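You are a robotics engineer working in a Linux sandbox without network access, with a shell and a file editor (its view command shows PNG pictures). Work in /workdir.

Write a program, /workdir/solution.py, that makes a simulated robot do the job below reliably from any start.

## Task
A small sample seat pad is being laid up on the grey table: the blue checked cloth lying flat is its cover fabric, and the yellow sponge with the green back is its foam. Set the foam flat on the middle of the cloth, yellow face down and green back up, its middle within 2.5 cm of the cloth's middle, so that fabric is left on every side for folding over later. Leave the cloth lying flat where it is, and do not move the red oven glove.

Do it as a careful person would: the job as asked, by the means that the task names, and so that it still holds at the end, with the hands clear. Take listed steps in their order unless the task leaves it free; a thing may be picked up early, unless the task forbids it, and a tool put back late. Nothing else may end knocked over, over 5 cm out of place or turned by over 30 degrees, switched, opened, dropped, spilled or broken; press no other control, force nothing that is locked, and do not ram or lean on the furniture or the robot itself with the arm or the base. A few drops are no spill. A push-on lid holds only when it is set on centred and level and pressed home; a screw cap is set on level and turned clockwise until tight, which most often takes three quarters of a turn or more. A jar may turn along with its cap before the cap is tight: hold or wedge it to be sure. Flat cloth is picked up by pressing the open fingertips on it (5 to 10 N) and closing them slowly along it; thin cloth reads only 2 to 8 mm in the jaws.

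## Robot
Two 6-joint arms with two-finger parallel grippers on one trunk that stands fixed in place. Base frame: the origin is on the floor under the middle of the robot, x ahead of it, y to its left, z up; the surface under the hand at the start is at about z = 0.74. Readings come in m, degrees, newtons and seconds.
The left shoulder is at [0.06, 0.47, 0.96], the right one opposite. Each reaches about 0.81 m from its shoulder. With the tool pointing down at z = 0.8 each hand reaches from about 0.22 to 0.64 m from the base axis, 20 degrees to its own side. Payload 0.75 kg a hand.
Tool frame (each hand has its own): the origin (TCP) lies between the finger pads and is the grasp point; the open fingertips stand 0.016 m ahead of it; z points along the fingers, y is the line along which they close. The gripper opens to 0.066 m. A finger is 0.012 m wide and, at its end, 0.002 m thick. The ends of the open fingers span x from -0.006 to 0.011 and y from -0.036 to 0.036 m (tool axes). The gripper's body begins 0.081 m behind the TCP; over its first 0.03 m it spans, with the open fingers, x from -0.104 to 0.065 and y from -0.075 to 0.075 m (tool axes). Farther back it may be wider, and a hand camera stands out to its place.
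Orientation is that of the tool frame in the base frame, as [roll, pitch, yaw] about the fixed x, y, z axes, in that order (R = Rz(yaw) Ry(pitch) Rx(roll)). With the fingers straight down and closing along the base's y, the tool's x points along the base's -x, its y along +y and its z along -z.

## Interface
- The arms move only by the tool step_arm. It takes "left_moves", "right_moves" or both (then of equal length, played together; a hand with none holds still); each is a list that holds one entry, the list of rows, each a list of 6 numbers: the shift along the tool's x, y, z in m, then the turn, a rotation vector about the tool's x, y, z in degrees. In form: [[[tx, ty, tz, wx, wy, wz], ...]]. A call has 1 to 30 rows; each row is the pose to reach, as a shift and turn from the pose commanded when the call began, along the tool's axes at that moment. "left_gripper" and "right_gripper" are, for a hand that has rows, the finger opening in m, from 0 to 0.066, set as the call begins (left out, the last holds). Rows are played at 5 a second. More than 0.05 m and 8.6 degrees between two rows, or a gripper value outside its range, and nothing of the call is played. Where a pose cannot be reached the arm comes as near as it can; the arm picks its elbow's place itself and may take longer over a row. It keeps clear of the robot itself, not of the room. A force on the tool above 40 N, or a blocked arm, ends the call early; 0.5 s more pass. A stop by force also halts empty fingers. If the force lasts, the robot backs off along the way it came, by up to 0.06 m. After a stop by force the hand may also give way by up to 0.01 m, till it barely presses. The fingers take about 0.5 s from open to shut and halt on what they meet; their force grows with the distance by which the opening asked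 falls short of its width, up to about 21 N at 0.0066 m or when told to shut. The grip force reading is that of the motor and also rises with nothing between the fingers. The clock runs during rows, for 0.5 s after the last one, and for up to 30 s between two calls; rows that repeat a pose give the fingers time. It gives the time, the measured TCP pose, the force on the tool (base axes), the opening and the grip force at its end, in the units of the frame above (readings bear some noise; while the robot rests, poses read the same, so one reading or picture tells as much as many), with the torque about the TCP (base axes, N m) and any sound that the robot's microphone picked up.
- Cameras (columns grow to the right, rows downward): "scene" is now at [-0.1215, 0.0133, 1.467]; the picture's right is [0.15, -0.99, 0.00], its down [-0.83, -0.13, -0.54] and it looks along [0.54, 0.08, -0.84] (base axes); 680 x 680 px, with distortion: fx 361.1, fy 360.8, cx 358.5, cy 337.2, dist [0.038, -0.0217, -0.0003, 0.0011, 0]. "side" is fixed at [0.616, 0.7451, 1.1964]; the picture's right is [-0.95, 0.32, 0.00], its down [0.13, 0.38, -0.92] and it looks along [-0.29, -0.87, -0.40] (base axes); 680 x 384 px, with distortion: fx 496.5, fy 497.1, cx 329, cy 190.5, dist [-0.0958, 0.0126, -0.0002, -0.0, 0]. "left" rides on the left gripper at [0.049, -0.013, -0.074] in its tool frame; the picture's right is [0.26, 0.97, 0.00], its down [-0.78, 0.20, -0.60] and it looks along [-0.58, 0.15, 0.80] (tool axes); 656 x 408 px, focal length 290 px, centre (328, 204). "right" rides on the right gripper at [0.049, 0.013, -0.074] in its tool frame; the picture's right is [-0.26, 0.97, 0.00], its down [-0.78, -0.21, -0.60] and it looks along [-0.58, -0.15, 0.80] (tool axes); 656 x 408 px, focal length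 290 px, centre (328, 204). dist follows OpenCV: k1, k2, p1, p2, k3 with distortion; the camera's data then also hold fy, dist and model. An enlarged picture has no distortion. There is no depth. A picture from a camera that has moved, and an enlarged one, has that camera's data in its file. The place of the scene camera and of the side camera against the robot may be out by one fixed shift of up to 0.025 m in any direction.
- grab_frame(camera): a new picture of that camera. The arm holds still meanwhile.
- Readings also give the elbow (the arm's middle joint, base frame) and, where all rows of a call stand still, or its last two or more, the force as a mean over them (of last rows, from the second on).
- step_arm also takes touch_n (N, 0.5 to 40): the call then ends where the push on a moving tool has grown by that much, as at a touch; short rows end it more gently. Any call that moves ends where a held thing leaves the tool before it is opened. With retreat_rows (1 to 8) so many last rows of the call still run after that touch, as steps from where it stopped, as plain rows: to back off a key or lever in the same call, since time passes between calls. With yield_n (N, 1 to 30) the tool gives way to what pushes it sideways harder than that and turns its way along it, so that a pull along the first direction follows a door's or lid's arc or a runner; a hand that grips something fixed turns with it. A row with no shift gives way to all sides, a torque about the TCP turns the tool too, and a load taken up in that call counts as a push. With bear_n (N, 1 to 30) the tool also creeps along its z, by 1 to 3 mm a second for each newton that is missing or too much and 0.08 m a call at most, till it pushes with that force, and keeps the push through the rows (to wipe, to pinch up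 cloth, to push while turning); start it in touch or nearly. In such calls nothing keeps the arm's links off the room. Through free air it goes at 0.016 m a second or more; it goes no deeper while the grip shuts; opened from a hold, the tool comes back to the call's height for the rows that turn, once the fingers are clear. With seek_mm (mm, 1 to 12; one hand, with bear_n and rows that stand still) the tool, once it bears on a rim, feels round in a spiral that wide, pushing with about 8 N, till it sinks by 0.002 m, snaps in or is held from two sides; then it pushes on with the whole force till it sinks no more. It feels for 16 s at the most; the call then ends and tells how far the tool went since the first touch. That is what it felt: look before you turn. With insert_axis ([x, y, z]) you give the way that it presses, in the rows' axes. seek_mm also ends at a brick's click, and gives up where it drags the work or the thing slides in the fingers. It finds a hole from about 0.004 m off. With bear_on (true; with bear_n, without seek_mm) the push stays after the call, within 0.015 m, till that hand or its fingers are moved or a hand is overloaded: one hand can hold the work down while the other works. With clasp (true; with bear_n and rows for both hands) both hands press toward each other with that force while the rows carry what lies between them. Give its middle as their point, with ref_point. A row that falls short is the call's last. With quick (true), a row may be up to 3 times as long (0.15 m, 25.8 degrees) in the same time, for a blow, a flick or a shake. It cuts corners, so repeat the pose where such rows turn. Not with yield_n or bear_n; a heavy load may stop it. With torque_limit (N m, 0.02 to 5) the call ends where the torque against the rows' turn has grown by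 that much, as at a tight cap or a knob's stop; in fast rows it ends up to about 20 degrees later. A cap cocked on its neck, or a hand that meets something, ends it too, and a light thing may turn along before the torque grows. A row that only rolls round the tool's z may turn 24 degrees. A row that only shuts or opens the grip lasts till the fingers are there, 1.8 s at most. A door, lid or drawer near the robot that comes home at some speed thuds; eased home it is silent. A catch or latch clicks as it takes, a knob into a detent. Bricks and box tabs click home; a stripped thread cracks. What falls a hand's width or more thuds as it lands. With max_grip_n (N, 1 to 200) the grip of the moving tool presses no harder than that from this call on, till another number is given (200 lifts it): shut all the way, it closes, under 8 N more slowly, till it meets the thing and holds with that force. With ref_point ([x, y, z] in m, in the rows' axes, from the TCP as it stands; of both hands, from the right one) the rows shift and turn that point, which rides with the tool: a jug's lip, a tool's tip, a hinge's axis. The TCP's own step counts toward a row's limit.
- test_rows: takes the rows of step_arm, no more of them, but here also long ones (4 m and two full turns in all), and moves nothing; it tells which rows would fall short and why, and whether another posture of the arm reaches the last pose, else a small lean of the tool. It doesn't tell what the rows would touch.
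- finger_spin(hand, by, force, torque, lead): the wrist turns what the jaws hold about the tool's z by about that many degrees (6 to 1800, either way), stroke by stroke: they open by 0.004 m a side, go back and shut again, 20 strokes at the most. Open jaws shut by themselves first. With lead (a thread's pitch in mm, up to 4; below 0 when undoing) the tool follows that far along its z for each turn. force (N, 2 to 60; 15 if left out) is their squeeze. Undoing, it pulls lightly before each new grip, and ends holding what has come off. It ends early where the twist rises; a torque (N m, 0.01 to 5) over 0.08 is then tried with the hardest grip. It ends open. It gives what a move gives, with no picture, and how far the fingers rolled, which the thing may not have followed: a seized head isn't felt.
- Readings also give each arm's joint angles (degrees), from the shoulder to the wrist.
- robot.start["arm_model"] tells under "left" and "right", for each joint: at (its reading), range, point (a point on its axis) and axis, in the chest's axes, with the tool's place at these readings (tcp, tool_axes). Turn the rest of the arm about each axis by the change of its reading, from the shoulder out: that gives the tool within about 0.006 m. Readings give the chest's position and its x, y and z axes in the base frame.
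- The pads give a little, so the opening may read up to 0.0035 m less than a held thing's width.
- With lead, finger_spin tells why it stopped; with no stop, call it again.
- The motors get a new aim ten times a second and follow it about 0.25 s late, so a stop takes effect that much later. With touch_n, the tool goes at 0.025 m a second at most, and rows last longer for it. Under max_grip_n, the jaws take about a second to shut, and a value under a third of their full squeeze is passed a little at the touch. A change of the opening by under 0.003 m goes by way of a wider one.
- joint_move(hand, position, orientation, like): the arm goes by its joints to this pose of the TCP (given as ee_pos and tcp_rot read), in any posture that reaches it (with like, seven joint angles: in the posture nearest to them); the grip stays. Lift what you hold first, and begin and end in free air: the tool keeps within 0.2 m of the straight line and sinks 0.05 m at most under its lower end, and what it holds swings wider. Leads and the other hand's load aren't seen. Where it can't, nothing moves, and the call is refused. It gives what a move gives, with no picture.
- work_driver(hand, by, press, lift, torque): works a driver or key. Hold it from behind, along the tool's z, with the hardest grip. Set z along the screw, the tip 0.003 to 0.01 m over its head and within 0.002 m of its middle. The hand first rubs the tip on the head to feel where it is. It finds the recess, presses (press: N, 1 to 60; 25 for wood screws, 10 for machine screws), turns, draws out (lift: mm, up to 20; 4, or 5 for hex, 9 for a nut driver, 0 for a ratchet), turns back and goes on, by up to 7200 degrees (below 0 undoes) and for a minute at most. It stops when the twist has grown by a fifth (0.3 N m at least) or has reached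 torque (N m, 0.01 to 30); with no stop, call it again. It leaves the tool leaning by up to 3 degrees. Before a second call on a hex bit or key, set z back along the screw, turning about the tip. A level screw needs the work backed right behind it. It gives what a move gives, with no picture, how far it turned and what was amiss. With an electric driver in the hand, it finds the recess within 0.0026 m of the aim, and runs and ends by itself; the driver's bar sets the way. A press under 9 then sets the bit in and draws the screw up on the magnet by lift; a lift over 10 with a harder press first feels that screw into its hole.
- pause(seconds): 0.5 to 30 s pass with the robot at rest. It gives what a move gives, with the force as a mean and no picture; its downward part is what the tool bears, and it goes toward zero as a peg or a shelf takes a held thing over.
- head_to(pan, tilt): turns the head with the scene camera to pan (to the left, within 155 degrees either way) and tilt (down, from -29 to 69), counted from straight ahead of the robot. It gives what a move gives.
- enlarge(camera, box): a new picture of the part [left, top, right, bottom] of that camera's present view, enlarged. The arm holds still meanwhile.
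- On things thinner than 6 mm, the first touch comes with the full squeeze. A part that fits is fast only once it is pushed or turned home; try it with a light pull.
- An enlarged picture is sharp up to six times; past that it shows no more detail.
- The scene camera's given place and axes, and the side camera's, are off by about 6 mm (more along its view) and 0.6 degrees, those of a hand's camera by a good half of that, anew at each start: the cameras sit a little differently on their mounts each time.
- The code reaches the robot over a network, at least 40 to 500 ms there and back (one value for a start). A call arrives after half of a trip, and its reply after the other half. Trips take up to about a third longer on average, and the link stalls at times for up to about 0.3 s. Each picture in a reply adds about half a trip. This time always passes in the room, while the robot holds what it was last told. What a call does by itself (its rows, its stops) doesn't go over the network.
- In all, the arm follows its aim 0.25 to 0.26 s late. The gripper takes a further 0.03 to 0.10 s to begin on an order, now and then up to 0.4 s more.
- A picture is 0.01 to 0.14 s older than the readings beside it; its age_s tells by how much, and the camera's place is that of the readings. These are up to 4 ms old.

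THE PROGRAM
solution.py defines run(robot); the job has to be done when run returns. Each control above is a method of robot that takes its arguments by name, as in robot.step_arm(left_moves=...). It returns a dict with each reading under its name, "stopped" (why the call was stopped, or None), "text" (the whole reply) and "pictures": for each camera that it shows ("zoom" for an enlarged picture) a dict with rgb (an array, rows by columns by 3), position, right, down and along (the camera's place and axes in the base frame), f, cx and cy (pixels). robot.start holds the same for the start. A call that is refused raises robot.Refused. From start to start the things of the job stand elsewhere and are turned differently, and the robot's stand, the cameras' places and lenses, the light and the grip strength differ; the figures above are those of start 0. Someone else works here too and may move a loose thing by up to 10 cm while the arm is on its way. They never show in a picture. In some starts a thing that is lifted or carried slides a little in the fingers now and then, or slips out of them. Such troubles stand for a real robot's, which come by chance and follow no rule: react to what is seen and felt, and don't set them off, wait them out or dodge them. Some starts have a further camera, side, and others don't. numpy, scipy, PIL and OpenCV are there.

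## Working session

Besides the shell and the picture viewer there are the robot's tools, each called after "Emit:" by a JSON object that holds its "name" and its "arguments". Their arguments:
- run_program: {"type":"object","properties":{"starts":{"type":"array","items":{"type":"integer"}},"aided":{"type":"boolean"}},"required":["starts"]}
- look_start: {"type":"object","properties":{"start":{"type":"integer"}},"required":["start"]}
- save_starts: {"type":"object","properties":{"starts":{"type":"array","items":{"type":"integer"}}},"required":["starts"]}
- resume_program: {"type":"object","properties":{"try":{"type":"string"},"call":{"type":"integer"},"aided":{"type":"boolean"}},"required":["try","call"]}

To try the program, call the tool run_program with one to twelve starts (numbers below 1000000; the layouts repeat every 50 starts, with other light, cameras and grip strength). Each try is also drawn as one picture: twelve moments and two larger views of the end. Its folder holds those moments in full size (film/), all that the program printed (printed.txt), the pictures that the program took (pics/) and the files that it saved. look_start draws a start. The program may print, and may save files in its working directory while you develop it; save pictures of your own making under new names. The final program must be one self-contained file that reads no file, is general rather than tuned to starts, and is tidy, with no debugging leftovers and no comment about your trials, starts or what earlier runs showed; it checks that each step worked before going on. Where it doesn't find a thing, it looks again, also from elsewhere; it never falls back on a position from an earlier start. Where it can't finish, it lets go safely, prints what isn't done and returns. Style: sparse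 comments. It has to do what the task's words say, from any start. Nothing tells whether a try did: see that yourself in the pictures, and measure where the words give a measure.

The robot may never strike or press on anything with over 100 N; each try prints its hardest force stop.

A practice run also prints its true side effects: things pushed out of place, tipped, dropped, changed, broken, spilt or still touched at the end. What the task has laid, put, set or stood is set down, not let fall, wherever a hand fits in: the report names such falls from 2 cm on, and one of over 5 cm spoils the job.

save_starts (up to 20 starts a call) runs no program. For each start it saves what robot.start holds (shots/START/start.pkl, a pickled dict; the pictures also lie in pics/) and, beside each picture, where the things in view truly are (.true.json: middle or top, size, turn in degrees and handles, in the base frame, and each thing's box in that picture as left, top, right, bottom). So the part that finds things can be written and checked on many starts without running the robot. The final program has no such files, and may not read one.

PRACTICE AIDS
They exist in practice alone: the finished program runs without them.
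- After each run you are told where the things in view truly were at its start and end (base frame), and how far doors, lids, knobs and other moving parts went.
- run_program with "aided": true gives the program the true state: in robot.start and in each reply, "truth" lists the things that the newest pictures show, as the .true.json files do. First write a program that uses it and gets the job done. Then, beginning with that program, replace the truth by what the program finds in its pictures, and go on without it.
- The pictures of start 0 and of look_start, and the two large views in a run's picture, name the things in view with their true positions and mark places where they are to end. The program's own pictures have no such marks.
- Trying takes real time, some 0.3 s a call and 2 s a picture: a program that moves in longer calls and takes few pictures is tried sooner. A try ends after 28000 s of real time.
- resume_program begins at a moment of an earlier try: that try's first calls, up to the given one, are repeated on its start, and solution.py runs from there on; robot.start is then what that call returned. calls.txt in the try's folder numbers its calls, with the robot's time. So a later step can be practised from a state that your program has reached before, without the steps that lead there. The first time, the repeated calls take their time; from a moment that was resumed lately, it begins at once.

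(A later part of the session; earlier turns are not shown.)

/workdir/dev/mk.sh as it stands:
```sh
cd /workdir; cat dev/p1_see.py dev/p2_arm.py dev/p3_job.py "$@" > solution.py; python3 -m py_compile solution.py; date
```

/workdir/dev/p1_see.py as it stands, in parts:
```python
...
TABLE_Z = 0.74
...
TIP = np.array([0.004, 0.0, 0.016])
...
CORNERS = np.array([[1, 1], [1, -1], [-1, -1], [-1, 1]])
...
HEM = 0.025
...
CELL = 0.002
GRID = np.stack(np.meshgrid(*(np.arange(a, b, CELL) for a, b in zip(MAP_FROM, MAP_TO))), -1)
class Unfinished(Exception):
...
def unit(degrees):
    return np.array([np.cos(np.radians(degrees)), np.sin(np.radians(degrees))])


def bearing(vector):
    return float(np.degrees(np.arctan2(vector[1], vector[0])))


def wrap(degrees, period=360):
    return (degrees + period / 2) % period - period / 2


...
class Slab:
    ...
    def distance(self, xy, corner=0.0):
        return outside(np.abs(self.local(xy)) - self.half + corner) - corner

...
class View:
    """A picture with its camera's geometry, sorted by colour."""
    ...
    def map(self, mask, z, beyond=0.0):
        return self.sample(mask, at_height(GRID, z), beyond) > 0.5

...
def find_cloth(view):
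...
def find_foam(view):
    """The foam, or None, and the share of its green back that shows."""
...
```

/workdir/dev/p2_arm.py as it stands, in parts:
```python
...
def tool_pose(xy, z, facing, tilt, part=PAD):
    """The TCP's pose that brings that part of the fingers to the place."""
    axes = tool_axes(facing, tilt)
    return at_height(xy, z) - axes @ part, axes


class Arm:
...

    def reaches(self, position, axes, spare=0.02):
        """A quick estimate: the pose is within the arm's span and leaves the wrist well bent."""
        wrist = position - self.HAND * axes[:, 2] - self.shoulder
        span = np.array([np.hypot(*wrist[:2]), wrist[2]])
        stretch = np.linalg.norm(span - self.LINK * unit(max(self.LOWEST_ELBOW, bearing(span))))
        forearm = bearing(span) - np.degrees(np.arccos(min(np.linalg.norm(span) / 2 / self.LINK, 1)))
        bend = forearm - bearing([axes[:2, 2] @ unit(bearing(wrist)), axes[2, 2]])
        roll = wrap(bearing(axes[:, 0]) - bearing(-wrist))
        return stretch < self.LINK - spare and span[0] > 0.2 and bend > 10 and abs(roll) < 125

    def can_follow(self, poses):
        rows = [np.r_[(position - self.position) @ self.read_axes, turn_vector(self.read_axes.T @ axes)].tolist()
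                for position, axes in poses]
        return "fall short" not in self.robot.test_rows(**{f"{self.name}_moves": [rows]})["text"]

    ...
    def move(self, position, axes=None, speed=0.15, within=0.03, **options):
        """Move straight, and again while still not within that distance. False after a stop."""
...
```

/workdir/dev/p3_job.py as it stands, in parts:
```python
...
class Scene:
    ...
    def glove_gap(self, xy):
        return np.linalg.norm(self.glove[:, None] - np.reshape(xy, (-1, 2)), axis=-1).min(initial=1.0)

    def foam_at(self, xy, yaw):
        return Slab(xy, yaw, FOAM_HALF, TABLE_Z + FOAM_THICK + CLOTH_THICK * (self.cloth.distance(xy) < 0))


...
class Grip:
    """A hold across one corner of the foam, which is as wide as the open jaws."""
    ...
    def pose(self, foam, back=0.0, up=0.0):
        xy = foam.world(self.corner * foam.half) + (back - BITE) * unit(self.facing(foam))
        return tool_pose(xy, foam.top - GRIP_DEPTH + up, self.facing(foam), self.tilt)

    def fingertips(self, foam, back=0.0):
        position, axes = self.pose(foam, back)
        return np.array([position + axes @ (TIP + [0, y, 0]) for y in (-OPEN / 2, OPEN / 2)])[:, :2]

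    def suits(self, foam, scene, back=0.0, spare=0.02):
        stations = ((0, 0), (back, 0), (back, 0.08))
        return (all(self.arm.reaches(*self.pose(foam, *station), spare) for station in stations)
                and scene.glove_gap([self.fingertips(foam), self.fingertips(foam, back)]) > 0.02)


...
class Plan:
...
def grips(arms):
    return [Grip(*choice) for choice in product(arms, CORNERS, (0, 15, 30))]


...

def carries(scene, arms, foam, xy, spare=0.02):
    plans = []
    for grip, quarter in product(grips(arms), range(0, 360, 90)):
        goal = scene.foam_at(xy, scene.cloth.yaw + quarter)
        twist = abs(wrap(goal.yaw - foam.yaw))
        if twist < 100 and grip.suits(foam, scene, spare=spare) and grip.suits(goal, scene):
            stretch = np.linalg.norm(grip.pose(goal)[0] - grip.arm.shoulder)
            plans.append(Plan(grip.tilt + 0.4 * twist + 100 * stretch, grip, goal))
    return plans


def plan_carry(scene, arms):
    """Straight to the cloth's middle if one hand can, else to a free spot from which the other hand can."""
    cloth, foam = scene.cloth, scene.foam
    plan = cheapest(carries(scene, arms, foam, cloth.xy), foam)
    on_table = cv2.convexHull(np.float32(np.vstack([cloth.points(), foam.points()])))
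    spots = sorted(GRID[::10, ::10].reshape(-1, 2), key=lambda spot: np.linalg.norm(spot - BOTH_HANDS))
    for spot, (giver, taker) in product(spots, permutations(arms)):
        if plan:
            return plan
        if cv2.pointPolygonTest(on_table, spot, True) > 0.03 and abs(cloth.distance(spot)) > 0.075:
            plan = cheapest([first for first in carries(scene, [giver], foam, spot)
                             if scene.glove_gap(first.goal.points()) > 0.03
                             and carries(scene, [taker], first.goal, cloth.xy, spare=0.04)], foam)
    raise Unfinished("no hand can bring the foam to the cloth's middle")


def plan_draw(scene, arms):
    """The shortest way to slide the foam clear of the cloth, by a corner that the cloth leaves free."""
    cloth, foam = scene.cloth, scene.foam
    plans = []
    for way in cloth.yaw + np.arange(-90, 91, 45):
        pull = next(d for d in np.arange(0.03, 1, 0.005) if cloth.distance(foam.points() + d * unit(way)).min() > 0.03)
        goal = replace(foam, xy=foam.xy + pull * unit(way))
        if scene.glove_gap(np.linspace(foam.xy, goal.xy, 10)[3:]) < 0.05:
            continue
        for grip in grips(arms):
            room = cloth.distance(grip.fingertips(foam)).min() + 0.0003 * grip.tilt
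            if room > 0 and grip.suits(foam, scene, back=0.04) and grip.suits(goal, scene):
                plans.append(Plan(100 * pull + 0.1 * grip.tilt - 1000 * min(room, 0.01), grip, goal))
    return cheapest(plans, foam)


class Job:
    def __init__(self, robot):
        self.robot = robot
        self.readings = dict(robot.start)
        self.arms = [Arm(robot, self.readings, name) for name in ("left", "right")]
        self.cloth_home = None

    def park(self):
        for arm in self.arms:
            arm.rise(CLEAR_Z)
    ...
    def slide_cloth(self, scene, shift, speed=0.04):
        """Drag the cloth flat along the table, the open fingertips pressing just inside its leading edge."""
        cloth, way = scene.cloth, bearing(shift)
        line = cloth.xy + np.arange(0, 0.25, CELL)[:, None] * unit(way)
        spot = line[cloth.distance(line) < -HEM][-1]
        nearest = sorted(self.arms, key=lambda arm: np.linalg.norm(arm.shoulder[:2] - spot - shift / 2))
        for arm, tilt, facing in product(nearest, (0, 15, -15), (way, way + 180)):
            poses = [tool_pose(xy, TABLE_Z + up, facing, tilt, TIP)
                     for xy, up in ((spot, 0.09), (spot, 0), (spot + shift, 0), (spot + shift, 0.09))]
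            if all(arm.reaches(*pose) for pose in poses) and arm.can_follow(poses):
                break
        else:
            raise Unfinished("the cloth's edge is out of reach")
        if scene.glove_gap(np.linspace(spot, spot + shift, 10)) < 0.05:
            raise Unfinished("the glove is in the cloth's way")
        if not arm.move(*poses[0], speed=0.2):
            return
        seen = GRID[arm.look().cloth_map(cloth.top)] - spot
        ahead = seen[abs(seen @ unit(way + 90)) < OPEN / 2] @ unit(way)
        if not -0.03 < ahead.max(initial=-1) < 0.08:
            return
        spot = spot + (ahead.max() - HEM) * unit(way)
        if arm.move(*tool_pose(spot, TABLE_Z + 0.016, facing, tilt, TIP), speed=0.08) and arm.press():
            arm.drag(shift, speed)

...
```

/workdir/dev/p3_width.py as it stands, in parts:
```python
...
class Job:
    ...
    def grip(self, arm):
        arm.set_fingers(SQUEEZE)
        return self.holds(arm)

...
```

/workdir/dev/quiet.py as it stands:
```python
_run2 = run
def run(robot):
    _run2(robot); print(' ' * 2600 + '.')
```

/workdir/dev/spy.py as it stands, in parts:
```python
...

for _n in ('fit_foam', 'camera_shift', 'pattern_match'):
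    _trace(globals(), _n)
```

```bash
cd /workdir && python3 - <<'E'
def sub(p, pairs):
    s=open(p).read()
    for old,new in pairs:
        assert s.count(old)==1, old
        s=s.replace(old,new)
    open(p,'w').write(s)
sub('dev/p2_arm.py', [('''    def reaches(self, position, axes, spare=0.02):
        """A quick estimate: the pose is within the arm's span and leaves the wrist well bent."""
''','''    def strain(self, position, axes):
        """0 where the elbow is well bent, 1 or more where the arm is too straight to be steered well."""
'''),
('''        return stretch < self.LINK - spare and span[0] > 0.2 and bend > 10 and abs(roll) < 125
''','''        if span[0] < 0.2 or bend < 10 or abs(roll) > 125:
            return np.inf
        return max(stretch + 0.05 - self.LINK, 0) / 0.03
''')])
sub('dev/p3_job.py', [('''    def suits(self, foam, scene, back=0.0, spare=0.02):
        stations = ((0, 0), (back, 0), (back, 0.08))
        return (all(self.arm.reaches(*self.pose(foam, *station), spare) for station in stations)
                and scene.glove_gap([self.fingertips(foam), self.fingertips(foam, back)]) > 0.02)
''','''    def strain(self, foam, scene, back=0.0):
        if scene.glove_gap([self.fingertips(foam), self.fingertips(foam, back)]) < 0.02:
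            return np.inf
        return max(self.arm.strain(*self.pose(foam, *station)) for station in ((0, 0), (back, 0), (back, 0.08)))
'''),
('''def carries(scene, arms, foam, xy, spare=0.02):''','''def carries(scene, arms, foam, xy, most_strain=1.0):'''),
('''        if twist < 100 and grip.suits(foam, scene, spare=spare) and grip.suits(goal, scene):
            stretch = np.linalg.norm(grip.pose(goal)[0] - grip.arm.shoulder)
            plans.append(Plan(grip.tilt + 0.4 * twist + 100 * stretch, grip, goal))
''','''        picking, placing = grip.strain(foam, scene), grip.strain(goal, scene)
        if twist < 100 and picking < most_strain and placing < 1:
            reach = np.linalg.norm(grip.pose(goal)[0] - grip.arm.shoulder)
            plans.append(Plan(grip.tilt + 0.4 * twist + 100 * reach + 40 * max(picking, placing), grip, goal))
'''),
('''cloth.xy, spare=0.04)], foam)''','''cloth.xy, most_strain=0.3)], foam)'''),
('''            if room > 0 and grip.suits(foam, scene, back=0.04) and grip.suits(goal, scene):
                plans.append(Plan(100 * pull + 0.1 * grip.tilt - 1000 * min(room, 0.01), grip, goal))
''','''            strain = max(grip.strain(foam, scene, back=0.04), grip.strain(goal, scene))
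            if room > 0 and strain < 1:
                plans.append(Plan(100 * pull + 0.1 * grip.tilt - 1000 * min(room, 0.01) + 4 * strain, grip, goal))
'''),
('''        cloth, way = scene.cloth, bearing(shift)
        line = cloth.xy + np.arange(0, 0.25, CELL)[:, None] * unit(way)
        spot = line[cloth.distance(line) < -HEM][-1]
        nearest = sorted(self.arms, key=lambda arm: np.linalg.norm(arm.shoulder[:2] - spot - shift / 2))
        for arm, tilt, facing in product(nearest, (0, 15, -15), (way, way + 180)):
            poses = [tool_pose(xy, TABLE_Z + up, facing, tilt, TIP)
                     for xy, up in ((spot, 0.09), (spot, 0), (spot + shift, 0), (spot + shift, 0.09))]
            if all(arm.reaches(*pose) for pose in poses) and arm.can_follow(poses):
                break
        else:
            raise Unfinished("the cloth's edge is out of reach")
        if scene.glove_gap(np.linspace(spot, spot + shift, 10)) < 0.05:
            raise Unfinished("the glove is in the cloth's way")
        if not arm.move(*poses[0], speed=0.2):
            return
''','''        cloth, way = scene.cloth, bearing(shift)
        line = cloth.xy + np.arange(0, 0.25, CELL)[:, None] * unit(way)
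        spot = line[cloth.distance(line) < -HEM][-1]
        if scene.glove_gap(np.linspace(spot, spot + shift, 10)) < 0.05:
            raise Unfinished("the glove is in the cloth's way")
        arm, facing, tilt = plan_drag(self.arms, spot, shift)
        if not arm.move(*tool_pose(spot, TABLE_Z + 0.09, facing, tilt, TIP), speed=0.2):
            return
'''),
('''class Job:
''','''def plan_drag(arms, spot, shift):
    """The arm, facing and tilt that draw the fingertips most easily from the spot along the shift."""
    options = []
    for arm, facing, tilt in product(arms, bearing(shift) + np.array([0, -20, 20, 180]), (0, 10, 20, 30, -15)):
        poses = [tool_pose(xy, TABLE_Z + up, facing, tilt, TIP)
                 for xy, up in ((spot, 0.09), (spot, 0), (spot + shift, 0), (spot + shift, 0.09))]
        strain = max(arm.strain(*pose) for pose in poses)
        if strain < 1:
            cost = abs(tilt) + abs(wrap(facing - bearing(shift), 180)) / 2 + 30 * strain
            options.append((cost, poses, arm, facing, tilt))
    for _, poses, arm, facing, tilt in sorted(options, key=lambda option: option[0]):
        if arm.can_follow(poses):
            return arm, facing, tilt
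    raise Unfinished("the cloth's edge is out of reach")


class Job:
''')])
E
sed -i "s/^for _n in ('fit_foam', 'camera_shift', 'pattern_match'):/for _n in ('fit_foam', 'camera_shift', 'pattern_match', 'plan_drag'):/" dev/spy.py
cat > dev/plans.py <<'E'
import sys,pickle,glob,time,types,re
import numpy as np
def load(files):
    m=types.ModuleType('m'); sys.modules['m']=m
    exec(''.join(open('dev/'+f).read() for f in files), m.__dict__); return m
new=load(['p1_see.py','p2_arm.py','p3_job.py']); old=load(['p1_v26.py','p2_v26.py','p3_v26.py'])
class R:
    def test_rows(s,**k): return {'text':''}
for d in sorted(glob.glob('runs/01[89]_*')+glob.glob('runs/02[01]_*'),key=lambda d:int(d.split('start')[1])):
    n=int(d.split('start')[1])
    z=pickle.load(open(sorted(glob.glob(d+'/c*_scene.pkl'))[1],'rb')); o=pickle.load(open(sorted(glob.glob(d+'/c*_scene.pkl'))[0],'rb'))
    out=f'{n} '
    v=new.View(list(z['pictures'].values())[0]); ov=new.View(list(o['pictures'].values())[0])
    cloth=new.find_cloth(v); foam,bare=new.find_foam(v); glove=new.GRID[ov.map(ov.red,.76)][::5]
    for m in (old,new):
        sc=m.Scene(cloth,foam,bare,glove); arms=[m.Arm(R(),z,h) for h in ('left','right')]
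        if foam is None: continue
        t=time.process_time()
        try: p=m.plan_carry(sc,arms) if sc.foam_free else m.plan_draw(sc,arms)
        except Exception as e: out+=str(e); continue
        t=time.process_time()-t
        if not p: out+=' None |'; continue
        g=new.Grip(new.Arm(R(),z,p.grip.arm.name),p.grip.corner,p.grip.tilt); s2=new.Scene(cloth,foam,bare,glove)
        out+=f"{'C' if sc.foam_free else 'D'} {p.grip.arm.name[0]} f{new.wrap(g.facing(foam)):5.0f} t{g.tilt:2d} tw{new.wrap(p.goal.yaw-foam.yaw):4.0f} {'HO' if sc.foam_free and np.linalg.norm(p.goal.xy-cloth.xy)>.01 else '  '} st {g.strain(foam,s2):.2f} {g.strain(p.goal,s2):.2f} {t:.1f}s | "
    print(out)
E
python3 dev/plans.py
```

```text
200 C r f -135 t 0 tw   0    st 0.00 0.00 0.0s | C r f -135 t 0 tw   0    st 0.00 0.00 0.1s | 
201 C l f  135 t15 tw   0    st 0.00 0.65 0.0s | C l f  135 t15 tw   0    st 0.00 0.65 0.1s | 
202  None | None |
203 C l f  135 t15 tw   0    st 0.00 0.00 0.0s | C l f  135 t15 tw   0    st 0.00 0.00 0.1s | 
204 C l f  137 t15 tw   0    st 0.00 0.00 0.0s | C l f  137 t15 tw   0    st 0.00 0.00 0.1s | 
205 C r f -135 t 0 tw   1    st 0.61 0.00 0.0s | C r f -135 t15 tw   1    st 0.00 0.00 0.1s | 
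206 D l f   46 t30 tw   0    st 0.00 0.00 0.0s | D l f   46 t30 tw   0    st 0.00 0.00 0.1s | 
207 D l f   45 t30 tw   0    st 0.00 0.00 0.0s | D l f   45 t30 tw   0    st 0.00 0.00 0.1s | 
208 D l f  131 t 0 tw   0    st 0.00 0.00 0.0s | D l f  131 t 0 tw   0    st 0.00 0.00 0.1s | 
209 C r f -135 t30 tw -90    st 0.30 0.00 0.0s | C r f -135 t30 tw -90    st 0.30 0.00 0.1s | 
210  None | None |
211 C l f  135 t15 tw   0    st 0.00 0.00 0.0s | C l f  135 t15 tw   0    st 0.00 0.00 0.1s | 
212 C r f -135 t30 tw -90    st 0.63 0.00 0.0s | C l f -135 t30 tw -90    st 0.00 0.21 0.1s | 
213 C l f  135 t 0 tw   1    st 0.00 0.34 0.0s | C l f  135 t 0 tw   1    st 0.00 0.34 0.1s | 
215 C l f  134 t15 tw   1    st 0.00 0.53 0.0s | C l f  134 t15 tw   1    st 0.00 0.53 0.1s | 
216 D l f  137 t 0 tw   0    st 0.00 0.00 0.0s | D l f  137 t 0 tw   0    st 0.00 0.00 0.1s | 
217 C l f -135 t30 tw -89    st 0.00 0.00 0.0s | C l f -135 t30 tw -89    st 0.00 0.00 0.1s | 
219 C r f -133 t30 tw  -1    st 0.62 0.00 0.0s | C r f -133 t30 tw  -1    st 0.62 0.00 0.1s | 
220 C l f  134 t15 tw   1    st 0.00 0.00 0.0s | C l f  134 t15 tw   1    st 0.00 0.00 0.1s | 
221 C l f  136 t 0 tw   0    st 0.00 0.90 0.0s | C l f  136 t15 tw   0    st 0.00 0.00 0.1s | 
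222 C r f -135 t15 tw   1    st 0.14 0.00 0.0s | C r f -135 t15 tw   1    st 0.14 0.00 0.1s | 
223 C r f -135 t 0 tw   1    st 0.00 0.00 0.0s | C r f -135 t 0 tw   1    st 0.00 0.00 0.1s | 
224 C r f -135 t15 tw   1    st 0.00 0.00 0.0s | C r f -135 t15 tw   1    st 0.00 0.00 0.1s | 
225 
226 C r f -134 t 0 tw   0    st 0.01 0.00 0.0s | C r f -134 t 0 tw   0    st 0.01 0.00 0.1s | 
227 C r f -135 t15 tw   0    st 0.00 0.00 0.0s | C r f -135 t15 tw   0    st 0.00 0.00 0.1s | 
228  None | None |
229 C l f  135 t15 tw   1    st 0.00 0.95 0.0s | C l f  135 t15 tw   1    st 0.00 0.95 0.1s | 
230 C l f  135 t15 tw   0    st 0.00 0.44 0.0s | C l f  135 t15 tw   0    st 0.00 0.44 0.1s | 
231 C r f -135 t 0 tw   1    st 0.00 0.00 0.0s | C r f -135 t 0 tw   1    st 0.00 0.00 0.1s | 
232 
233 C r f -135 t15 tw   1    st 0.00 0.00 0.0s | C r f -135 t15 tw   1    st 0.00 0.00 0.1s | 
234 C l f  135 t15 tw   0    st 0.00 0.48 0.0s | C l f  135 t15 tw   0    st 0.00 0.48 0.1s | 
235 C l f  133 t 0 tw   2    st 0.00 0.75 0.0s | C l f  133 t15 tw   2    st 0.00 0.00 0.1s | 
236 C r f -135 t30 tw -90    st 0.41 0.00 0.0s | C r f -135 t30 tw -90    st 0.41 0.00 0.1s | 
237 C r f -135 t30 tw -90    st 0.01 0.00 0.0s | C r f -135 t30 tw -90    st 0.01 0.00 0.1s | 
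238 C l f -136 t30 tw -89    st 0.00 0.82 0.0s | C l f -136 t30 tw -89    st 0.00 0.82 0.1s | 
239 C r f -134 t15 tw   0    st 0.00 0.00 0.0s | C r f -134 t15 tw   0    st 0.00 0.00 0.1s | 
240 C l f  135 t15 tw  -0    st 0.00 0.23 0.0s | C l f  135 t15 tw  -0    st 0.00 0.23 0.1s | 
241 C r f -134 t30 tw -90    st 0.00 0.00 0.0s | C r f -134 t30 tw -90    st 0.00 0.00 0.1s | 
242 C r f -136 t15 tw   0    st 0.00 0.00 0.0s | C r f -136 t15 tw   0    st 0.00 0.00 0.1s | 
243 C r f -135 t30 tw -89    st 0.63 0.00 0.0s | C r f -135 t30 tw -89    st 0.63 0.00 0.1s | 
244 C r f -135 t 0 tw  -0    st 0.00 0.00 0.0s | C r f -135 t 0 tw  -0    st 0.00 0.00 0.1s | 
245 C l f  135 t30 tw   1    st 0.00 0.66 0.0s | C r f -135 t30 tw -89    st 0.00 0.00 0.1s | 
246  None | None |
247 C r f -136 t15 tw   0    st 0.00 0.00 0.0s | C r f -136 t15 tw   0    st 0.00 0.00 0.1s | 
248 C l f  135 t15 tw   1    st 0.00 0.00 0.0s | C l f  135 t15 tw   1    st 0.00 0.00 0.1s | 
249 D l f  134 t 0 tw   0    st 0.00 0.00 0.0s | D l f  134 t 0 tw   0    st 0.00 0.00 0.1s | 
```

```bash
cd /workdir && cat > dev/ed.py <<'E'
def sub(p, pairs):
    s=open(p).read()
    for old,new in pairs:
        assert s.count(old)==1, old
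        s=s.replace(old,new)
    open(p,'w').write(s)
E
python3 - <<'E'
import sys; sys.path.insert(0,'dev')
from ed import sub
sub('dev/p3_job.py', [('''product(arms, CORNERS, (0, 15, 30))''','''product(arms, CORNERS, (0, 8, 15, 22, 30))'''),
('''    plans = []
    for grip, quarter in product(grips(arms), range(0, 360, 90)):
        goal = scene.foam_at(xy, scene.cloth.yaw + quarter)
        twist = abs(wrap(goal.yaw - foam.yaw))
        picking, placing = grip.strain(foam, scene), grip.strain(goal, scene)
        if twist < 100 and picking < most_strain and placing < 1:
            reach = np.linalg.norm(grip.pose(goal)[0] - grip.arm.shoulder)
            plans.append(Plan(grip.tilt + 0.4 * twist + 100 * reach + 40 * max(picking, placing), grip, goal))
''','''    twists = wrap(scene.cloth.yaw - foam.yaw + np.arange(0, 360, 90))
    plans = []
    for grip, twist in product(grips(arms), twists[abs(twists) < 100]):
        goal = scene.foam_at(xy, foam.yaw + twist)
        picking, placing = grip.strain(foam, scene), grip.strain(goal, scene)
        if picking < most_strain and placing < 1:
            reach = np.linalg.norm(grip.pose(goal)[0] - grip.arm.shoulder)
            plans.append(Plan(grip.tilt + 0.4 * abs(twist) + 100 * reach + 40 * max(picking, placing), grip, goal))
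''')])
E
python3 dev/plans.py
```

```text
200 C r f -135 t 0 tw   0    st 0.00 0.00 0.0s | C r f -135 t 0 tw   0    st 0.00 0.00 0.1s | 
201 C l f  135 t15 tw   0    st 0.00 0.65 0.0s | C l f  135 t15 tw   0    st 0.00 0.65 0.1s | 
202  None | None |
203 C l f  135 t15 tw   0    st 0.00 0.00 0.0s | C l f  135 t15 tw   0    st 0.00 0.00 0.1s | 
204 C l f  137 t15 tw   0    st 0.00 0.00 0.0s | C l f  137 t15 tw   0    st 0.00 0.00 0.1s | 
205 C r f -135 t 0 tw   1    st 0.61 0.00 0.0s | C r f -135 t 8 tw   1    st 0.00 0.00 0.1s | 
206 D l f   46 t30 tw   0    st 0.00 0.00 0.0s | D l f   46 t30 tw   0    st 0.00 0.00 0.2s | 
207 D l f   45 t30 tw   0    st 0.00 0.00 0.0s | D l f   45 t30 tw   0    st 0.00 0.00 0.2s | 
208 D l f  131 t 0 tw   0    st 0.00 0.00 0.0s | D l f  131 t 0 tw   0    st 0.00 0.00 0.1s | 
209 C r f -135 t30 tw -90    st 0.30 0.00 0.0s | C r f -135 t22 tw   0    st 0.96 0.00 0.1s | 
210  None | None |
211 C l f  135 t15 tw   0    st 0.00 0.00 0.0s | C l f  135 t15 tw   0    st 0.00 0.00 0.1s | 
212 C r f -135 t30 tw -90    st 0.63 0.00 0.0s | C l f -135 t30 tw -90    st 0.00 0.21 0.1s | 
213 C l f  135 t 0 tw   1    st 0.00 0.34 0.0s | C l f  135 t 8 tw   1    st 0.00 0.00 0.1s | 
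215 C l f  134 t15 tw   1    st 0.00 0.53 0.0s | C l f  134 t15 tw   1    st 0.00 0.53 0.1s | 
216 D l f  137 t 0 tw   0    st 0.00 0.00 0.0s | D l f  137 t 0 tw   0    st 0.00 0.00 0.2s | 
217 C l f -135 t30 tw -89    st 0.00 0.00 0.0s | C l f -135 t30 tw -89    st 0.00 0.00 0.1s | 
219 C r f -133 t30 tw  -1    st 0.62 0.00 0.0s | C r f -133 t30 tw  -1    st 0.62 0.00 0.1s | 
220 C l f  134 t15 tw   1    st 0.00 0.00 0.0s | C l f  134 t15 tw   1    st 0.00 0.00 0.1s | 
221 C l f  136 t 0 tw   0    st 0.00 0.90 0.0s | C l f  136 t 8 tw   0    st 0.00 0.00 0.1s | 
222 C r f -135 t15 tw   1    st 0.14 0.00 0.0s | C r f -135 t15 tw   1    st 0.14 0.00 0.1s | 
223 C r f -135 t 0 tw   1    st 0.00 0.00 0.0s | C r f -135 t 0 tw   1    st 0.00 0.00 0.1s | 
224 C r f -135 t15 tw   1    st 0.00 0.00 0.0s | C r f -135 t15 tw   1    st 0.00 0.00 0.1s | 
225 
226 C r f -134 t 0 tw   0    st 0.01 0.00 0.0s | C r f -134 t 0 tw   0    st 0.01 0.00 0.1s | 
227 C r f -135 t15 tw   0    st 0.00 0.00 0.0s | C r f -135 t15 tw   0    st 0.00 0.00 0.1s | 
228  None | None |
229 C l f  135 t15 tw   1    st 0.00 0.95 0.0s | C l f  135 t15 tw   1    st 0.00 0.95 0.1s | 
230 C l f  135 t15 tw   0    st 0.00 0.44 0.0s | C l f  135 t15 tw   0    st 0.00 0.44 0.1s | 
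231 C r f -135 t 0 tw   1    st 0.00 0.00 0.0s | C r f -135 t 0 tw   1    st 0.00 0.00 0.1s | 
232 
233 C r f -135 t15 tw   1    st 0.00 0.00 0.0s | C r f -135 t15 tw   1    st 0.00 0.00 0.1s | 
234 C l f  135 t15 tw   0    st 0.00 0.48 0.0s | C l f  135 t22 tw   0    st 0.00 0.00 0.1s | 
235 C l f  133 t 0 tw   2    st 0.00 0.75 0.0s | C l f  133 t 8 tw   2    st 0.00 0.00 0.1s | 
236 C r f -135 t30 tw -90    st 0.41 0.00 0.0s | C r f -135 t30 tw -90    st 0.41 0.00 0.1s | 
237 C r f -135 t30 tw -90    st 0.01 0.00 0.0s | C r f -135 t22 tw   0    st 0.68 0.00 0.1s | 
238 C l f -136 t30 tw -89    st 0.00 0.82 0.0s | C l f -136 t30 tw -89    st 0.00 0.82 0.1s | 
239 C r f -134 t15 tw   0    st 0.00 0.00 0.0s | C r f -134 t15 tw   0    st 0.00 0.00 0.1s | 
240 C l f  135 t15 tw  -0    st 0.00 0.23 0.0s | C l f  135 t15 tw  -0    st 0.00 0.23 0.1s | 
241 C r f -134 t30 tw -90    st 0.00 0.00 0.0s | C r f -134 t22 tw  -0    st 0.56 0.00 0.1s | 
242 C r f -136 t15 tw   0    st 0.00 0.00 0.0s | C r f -136 t15 tw   0    st 0.00 0.00 0.1s | 
243 C r f -135 t30 tw -89    st 0.63 0.00 0.0s | C r f -135 t30 tw -89    st 0.63 0.00 0.1s | 
244 C r f -135 t 0 tw  -0    st 0.00 0.00 0.0s | C r f -135 t 0 tw  -0    st 0.00 0.00 0.1s | 
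245 C l f  135 t30 tw   1    st 0.00 0.66 0.0s | C r f -135 t22 tw   1    st 0.56 0.00 0.1s | 
246  None | None |
247 C r f -136 t15 tw   0    st 0.00 0.00 0.0s | C r f -136 t 8 tw   0    st 0.15 0.00 0.1s | 
248 C l f  135 t15 tw   1    st 0.00 0.00 0.0s | C l f  135 t15 tw   1    st 0.00 0.00 0.1s | 
249 D l f  134 t 0 tw   0    st 0.00 0.00 0.0s | D l f  134 t 0 tw   0    st 0.00 0.00 0.2s | 
```

```bash
cd /workdir && sed -i 's/100 \* reach + 40 \* max(picking, placing)/100 * (reach + max(picking, placing))/' dev/p3_job.py && python3 dev/plans.py | cut -d'|' -f1,2 | awk -F'|' '{print substr($1,1,4) $2}' | paste - - ; sh dev/mk.sh dev/spy.py dev/spy2.py dev/quiet.py
```

```text
200  C r f -135 t 0 tw   0    st 0.00 0.00 0.1s 	201  C l f -135 t30 tw -90    st 0.00 0.00 0.1s 
202  None 	203  C l f  135 t15 tw   0    st 0.00 0.00 0.1s 
204  C l f  137 t15 tw   0    st 0.00 0.00 0.1s 	205  C r f -135 t 8 tw   1    st 0.00 0.00 0.1s 
206  D l f   46 t30 tw   0    st 0.00 0.00 0.2s 	207  D l f   45 t30 tw   0    st 0.00 0.00 0.2s 
208  D l f  131 t 0 tw   0    st 0.00 0.00 0.1s 	209  C r f -135 t30 tw -90    st 0.30 0.00 0.1s 
210  None 	211  C l f  135 t15 tw   0    st 0.00 0.00 0.1s 
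212  C l f -135 t30 tw -90    st 0.00 0.21 0.1s 	213  C l f  135 t 8 tw   1    st 0.00 0.00 0.1s 
215  C l f -136 t22 tw -89    st 0.00 0.07 0.1s 	216  D l f  137 t 0 tw   0    st 0.00 0.00 0.2s 
217  C l f -135 t30 tw -89    st 0.00 0.00 0.1s 	219  C r f -133 t30 tw  -1    st 0.62 0.00 0.1s 
220  C l f  134 t15 tw   1    st 0.00 0.00 0.1s 	221  C l f  136 t 8 tw   0    st 0.00 0.00 0.1s 
222  C r f -135 t22 tw   1    st 0.00 0.00 0.1s 	223  C r f -135 t 0 tw   1    st 0.00 0.00 0.1s 
224  C r f -135 t15 tw   1    st 0.00 0.00 0.1s 	225 
226  C r f -134 t 0 tw   0    st 0.01 0.00 0.1s 	227  C r f -135 t15 tw   0    st 0.00 0.00 0.1s 
228  None 	229  C l f -135 t30 tw -89    st 0.00 0.00 0.1s 
230  C l f -135 t22 tw -90    st 0.00 0.00 0.1s 	231  C r f -135 t 0 tw   1    st 0.00 0.00 0.1s 
232 	233  C r f -135 t15 tw   1    st 0.00 0.00 0.1s 
234  C l f  135 t22 tw   0    st 0.00 0.00 0.1s 	235  C l f  133 t 8 tw   2    st 0.00 0.00 0.1s 
236  C r f -135 t30 tw -90    st 0.41 0.00 0.1s 	237  C r f -135 t30 tw -90    st 0.01 0.00 0.1s 
238  C l f -136 t30 tw -89    st 0.00 0.82 0.1s 	239  C r f -134 t15 tw   0    st 0.00 0.00 0.1s 
240  C l f  135 t15 tw  -0    st 0.00 0.23 0.1s 	241  C r f -134 t30 tw -90    st 0.00 0.00 0.1s 
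242  C r f -136 t15 tw   0    st 0.00 0.00 0.1s 	243  C r f -135 t30 tw -89    st 0.63 0.00 0.1s 
244  C r f -135 t 0 tw  -0    st 0.00 0.00 0.1s 	245  C r f -135 t30 tw -89    st 0.00 0.00 0.1s 
246  None 	247  C r f -136 t15 tw   0    st 0.00 0.00 0.1s 
248  C l f  135 t15 tw   1    st 0.00 0.00 0.1s 	249  D l f  134 t 0 tw   0    st 0.00 0.00 0.2s 
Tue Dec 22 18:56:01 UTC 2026
```

Emit:
{"name": "run_program", "arguments": {"starts": [252,202,302,282,256,310,328,346,325,279]}}

```text
start 252: the program ran to its end; ended at 106 s after 79 calls; force stops 0; side effects: none; picture: runs/027_start252/film.png
truly, at the start (base frame, m): sponge middle [0.298, 0.003, 0.756]; staff table top [0.48, -0.125, 0.74], turned 90.0 degrees; tea towel middle [0.418, -0.051, 0.751], its own corners [[0.585, -0.16, 0.741], [0.583, -0.156, 0.743], [0.577, -0.158, 0.744], [0.572, -0.157, 0.746]], 25% lying open; oven glove middle [0.618, 0.064, 0.754], turned 90.0 degrees
truly, at the end (base frame, m): sponge middle [0.407, -0.046, 0.76]; staff table top [0.48, -0.125, 0.74], turned 90.0 degrees; tea towel middle [0.404, -0.043, 0.744], its own corners [[0.559, -0.169, 0.741], [0.557, -0.165, 0.743], [0.551, -0.166, 0.744], [0.546, -0.165, 0.746]], 25% lying open
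                                                                                                                                                                                                                                                                                                                                                                                                                                                                                                                                                                                                                                                                                                                                                                                                                                                                                                                                                                                                                                                                                                                                                                                                                                                                                                                                                                                                                                                                                                                                                                                                                                                                                                                                                                                                                                                                                                                                                                                                                                                                                                                                                                                                                                                                                                                                                                                                                                                                                                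                                                                                                  .

start 202: the program ran to its end; ended at 93 s after 82 calls; force stops 0; side effects: none; picture: runs/027_start202/film.png
truly, at the start (base frame, m): sponge middle [0.298, 0.003, 0.756]; staff table top [0.48, -0.125, 0.74], turned 90.0 degrees; tea towel middle [0.418, -0.051, 0.751], its own corners [[0.585, -0.16, 0.741], [0.583, -0.156, 0.743], [0.577, -0.158, 0.744], [0.572, -0.157, 0.746]], 25% lying open; oven glove middle [0.618, 0.064, 0.754], turned 90.0 degrees
truly, at the end (base frame, m): sponge middle [0.409, -0.04, 0.76]; staff table top [0.48, -0.125, 0.74], turned 90.0 degrees; tea towel middle [0.401, -0.04, 0.743], its own corners [[0.555, -0.167, 0.741], [0.554, -0.163, 0.743], [0.547, -0.164, 0.744], [0.543, -0.163, 0.746]], 25% lying open
                                                                                                                                                                                                                                                                                                                                                                                                                                                                                                                                                                                                                                                                                                                                                                                                                                                                                                                                                                                                                                                                                                                                                                                                                                                                                                                                                                                                                                                                                                                                                        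                                                                                                                                                                                                                                                                                                                                                                                                                                                                                                                                                                                                                                                                                                                                                                                                                                                                                                                                                                                                                                          .

start 302: the program ran to its end; ended at 139 s after 97 calls; force stops 0; side effects: none; picture: runs/027_start302/film.png
truly, at the start (base frame, m): sponge middle [0.298, 0.003, 0.756]; staff table top [0.48, -0.125, 0.74], turned 90.0 degrees; tea towel middle [0.418, -0.051, 0.751], its own corners [[0.585, -0.161, 0.741], [0.583, -0.156, 0.743], [0.577, -0.158, 0.744], [0.572, -0.158, 0.746]], 25% lying open; oven glove middle [0.618, 0.064, 0.754], turned 90.0 degrees
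truly, at the end (base frame, m): sponge middle [0.434, -0.036, 0.76]; staff table top [0.48, -0.125, 0.74], turned 90.0 degrees; tea towel middle [0.428, -0.039, 0.745], its own corners [[0.603, -0.133, 0.745], [0.601, -0.127, 0.748], [0.595, -0.13, 0.752], [0.591, -0.129, 0.753]], 24% lying open
                                                                                                                                                                                                                                                                                                                                                                                                                                                                                                                                                                                                                                                                                                                                                                                                                                                                                                                                                                                                                                                                                                                                                                                                                                                                                                                                                                                                                                                                                                                                                                                                                                                                                                                                                                                                                                                                                                                                                                                                                                                                                                                                                                                    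                                                                                                                                                                                                                                                                                                                                                                                                              .

start 282: the program ran to its end; ended at 156 s after 119 calls; force stops 0; side effects: tea towel was pushed out of place; picture: runs/027_start282/film.png
truly, at the start (base frame, m): staff table top [0.48, -0.125, 0.74], turned 90.0 degrees; tea towel middle [0.415, -0.052, 0.755], its own corners [[0.58, -0.161, 0.742], [0.578, -0.156, 0.744], [0.572, -0.158, 0.747], [0.567, -0.158, 0.748]], 24% lying open; oven glove middle [0.618, 0.042, 0.754], turned 90.0 degrees
truly, at the end (base frame, m): staff table top [0.48, -0.125, 0.74], turned 90.0 degrees; tea towel middle [0.424, -0.204, 0.752], its own corners [[0.597, -0.294, 0.741], [0.595, -0.291, 0.743], [0.589, -0.293, 0.744], [0.584, -0.294, 0.746]], 23% lying open
                                                                                                                                                                                                                                                                                                                                                                                                                                                                                                                                                                                                                                                                                                                                                                                                                                                                                                                                                                                                                                                                                                                                                                                                                                                                                     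                                                                                                                                                                                                                                                                                                                                                                                                                                                                                                                                                                                                                                                                                                                                                                                                                                                                                                                                                                                                                                                                                                                                                                                                                                                                                                             .

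start 256: the program ran to its end; ended at 64 s after 57 calls; force stops 0; side effects: none; picture: runs/027_start256/film.png
truly, at the start (base frame, m): sponge middle [0.326, 0.012, 0.756]; staff table top [0.43, -0.175, 0.74], turned 90.0 degrees; tea towel middle [0.369, -0.099, 0.748], its own corners [[0.535, -0.212, 0.741], [0.533, -0.208, 0.743], [0.527, -0.209, 0.744], [0.522, -0.209, 0.746]], 25% lying open; oven glove middle [0.568, 0.126, 0.754], turned 90.0 degrees
truly, at the end (base frame, m): sponge middle [0.374, -0.095, 0.76]; staff table top [0.43, -0.175, 0.74], turned 90.0 degrees; tea towel middle [0.369, -0.099, 0.743], its own corners [[0.535, -0.212, 0.741], [0.533, -0.208, 0.743], [0.527, -0.209, 0.744], [0.522, -0.209, 0.746]], 26% lying open; oven glove middle [0.568, 0.126, 0.754], turned 90.0 degrees
                                                                                                                                                                                                                                                                                                                                                                                                                                                                                                                                                                                                                                                                                                                                                                                                                                                                                                                                                                                                                                                                                                                                                                                                                                                                                                                                                                                                                                                                                                                                                                                            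                                                                                                                                                                                                                                                                                                                                                                                                                                                                                                                                                                                                                                                                                                                                                                                                                                                                                                                                                                                                      .

start 310: the program ran to its end; ended at 89 s after 71 calls; force stops 0; side effects: none; picture: runs/027_start310/film.png
truly, at the start (base frame, m): sponge middle [0.404, -0.01, 0.756]; staff table top [0.43, -0.175, 0.74], turned 90.0 degrees; tea towel middle [0.371, -0.099, 0.749], its own corners [[0.538, -0.208, 0.741], [0.536, -0.204, 0.743], [0.53, -0.205, 0.744], [0.525, -0.205, 0.746]], 25% lying open; oven glove middle [0.568, 0.059, 0.754], turned 90.0 degrees
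truly, at the end (base frame, m): sponge middle [0.385, -0.079, 0.76]; staff table top [0.43, -0.175, 0.74], turned 90.0 degrees; tea towel middle [0.376, -0.089, 0.744], its own corners [[0.541, -0.201, 0.741], [0.54, -0.197, 0.743], [0.533, -0.199, 0.744], [0.529, -0.198, 0.746]], 25% lying open
                                                                                                                                                                                                                                                                                                                                                                                                                                                                                                                                                                                                                                                                                                                                                                                                                                                                                                                                                                                                                                                                                                                                                                                                                                                                                                                                                                                                                                                                                                                                                                                                                                                                                                                                                                                                                                                                                                                                                                                                                                                                                                                                                                                    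                                                                                                                                                                                                                                                                                                                                                                                                              .

start 328: the program ran to its end; ended at 117 s after 99 calls; force stops 0; side effects: none; picture: runs/027_start328/film.png
truly, at the start (base frame, m): sponge middle [0.446, 0.0, 0.756]; staff table top [0.48, -0.175, 0.74], turned 90.0 degrees; tea towel middle [0.421, -0.099, 0.749], its own corners [[0.588, -0.209, 0.741], [0.586, -0.204, 0.743], [0.58, -0.206, 0.744], [0.575, -0.206, 0.746]], 25% lying open; oven glove middle [0.618, 0.057, 0.754], turned 90.0 degrees
truly, at the end (base frame, m): sponge middle [0.432, -0.083, 0.76]; staff table top [0.48, -0.175, 0.74], turned 90.0 degrees; tea towel middle [0.424, -0.089, 0.744], its own corners [[0.59, -0.201, 0.741], [0.588, -0.198, 0.743], [0.582, -0.199, 0.744], [0.577, -0.199, 0.746]], 26% lying open
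                                                                                                                                                                                                                                                                                                                                                                                                                                                                                                                                                                                                                                                                                                                                                                                                                                                                                                                                                                                                                                                                                                                                                                                                                                                                                                                                                                                                                                                                                                                                                                                                                                                                                                                                                                                                                                                                                                                                                                                                                                                                                                                                                                                                                                                                                                                                                                                                                                                                                                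                                                                                                  .

start 346: the program ran to its end; ended at 120 s after 99 calls; force stops 0; side effects: none; picture: runs/027_start346/film.png
truly, at the start (base frame, m): sponge middle [0.395, -0.017, 0.756]; staff table top [0.48, -0.175, 0.74], turned 90.0 degrees; tea towel middle [0.419, -0.099, 0.751], its own corners [[0.585, -0.206, 0.741], [0.583, -0.201, 0.743], [0.577, -0.203, 0.744], [0.572, -0.203, 0.746]], 24% lying open; oven glove middle [0.618, 0.007, 0.754], turned 90.0 degrees
truly, at the end (base frame, m): sponge middle [0.415, -0.089, 0.76]; staff table top [0.48, -0.175, 0.74], turned 90.0 degrees; tea towel middle [0.407, -0.091, 0.744], its own corners [[0.547, -0.233, 0.741], [0.547, -0.229, 0.743], [0.54, -0.23, 0.744], [0.534, -0.229, 0.746]], 25% lying open
                                                                                                                                                                                                                                                                                                                                                                                                                                                                                                                                                                                                                                                                                                                                                                                                                                                                                                                                                                                                                                                                                                                                                                                                                                                                                                                                                                                                                                                                                                                                                     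                                                                                                                                                                                                                                                                                                                                                                                                                                                                                                                                                                                                                                                                                                                                                                                                                                                                                                                                                                                                                                             .

start 325: the program ran to its end; ended at 106 s after 103 calls; force stops 0; side effects: none; picture: runs/027_start325/film.png
truly, at the start (base frame, m): staff table top [0.428, 0.18, 0.74], turned 135.0 degrees; tea towel middle [0.332, 0.192, 0.752], its own corners [[0.526, 0.23, 0.741], [0.521, 0.232, 0.743], [0.517, 0.226, 0.744], [0.514, 0.223, 0.746]], 25% lying open; oven glove middle [0.356, 0.448, 0.754], turned 135.0 degrees
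truly, at the end (base frame, m): sponge middle [0.324, 0.202, 0.76]; staff table top [0.428, 0.18, 0.74], turned 135.0 degrees; oven glove middle [0.356, 0.448, 0.754], turned 135.0 degrees; tea towel middle [0.327, 0.197, 0.743], its own corners [[0.523, 0.239, 0.741], [0.519, 0.24, 0.743], [0.515, 0.234, 0.744], [0.512, 0.231, 0.746]], 25% lying open
                                                                                                                                                                                                                                                                                                                                                                                                                                                                                                                                                                                                                                                                                                                                                                                                                                                                                                                                                                                                                                                                                                                                                                                                                                                                                                                                                                                                                                                                                                                                                                                                                                                                                                                                                                                                                                                                                                                                                                                                                                                                                                                           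                                                                                                                                                                                                                                                                                                                                                                                                                                                                       .

start 279: the program ran to its end; ended at 32 s after 24 calls; force stops 0; side effects: none; picture: runs/027_start279/film.png
truly, at the start (base frame, m): sponge middle [0.395, 0.254, 0.756]; staff table top [0.43, -0.225, 0.74], turned 90.0 degrees; tea towel middle [0.37, -0.152, 0.743], its own corners [[0.537, -0.266, 0.741], [0.535, -0.261, 0.743], [0.528, -0.262, 0.744], [0.524, -0.262, 0.746]], 26% lying open; oven glove middle [0.66, 0.129, 0.754], turned 90.0 degrees
truly, at the end (base frame, m): sponge middle [0.373, -0.153, 0.76]; staff table top [0.43, -0.225, 0.74], turned 90.0 degrees; tea towel middle [0.37, -0.152, 0.743], its own corners [[0.537, -0.266, 0.741], [0.535, -0.261, 0.743], [0.528, -0.262, 0.744], [0.524, -0.262, 0.746]], 26% lying open
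                                                                                                                                                                                                                                                                                                                                                                                                                                                                                                                                                                                                                                                                                                                                                                                                                                                                                                                                                                                                                                                                                                                                                                                                                                                                                                                                                                                                                                                                                                                                                                                                                                                                                                                                                                                                                                                                                                                                                                                                                                                                                                                                                                                                                                                                                                                                                                                                                                                                                                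                                                                                                  .
```

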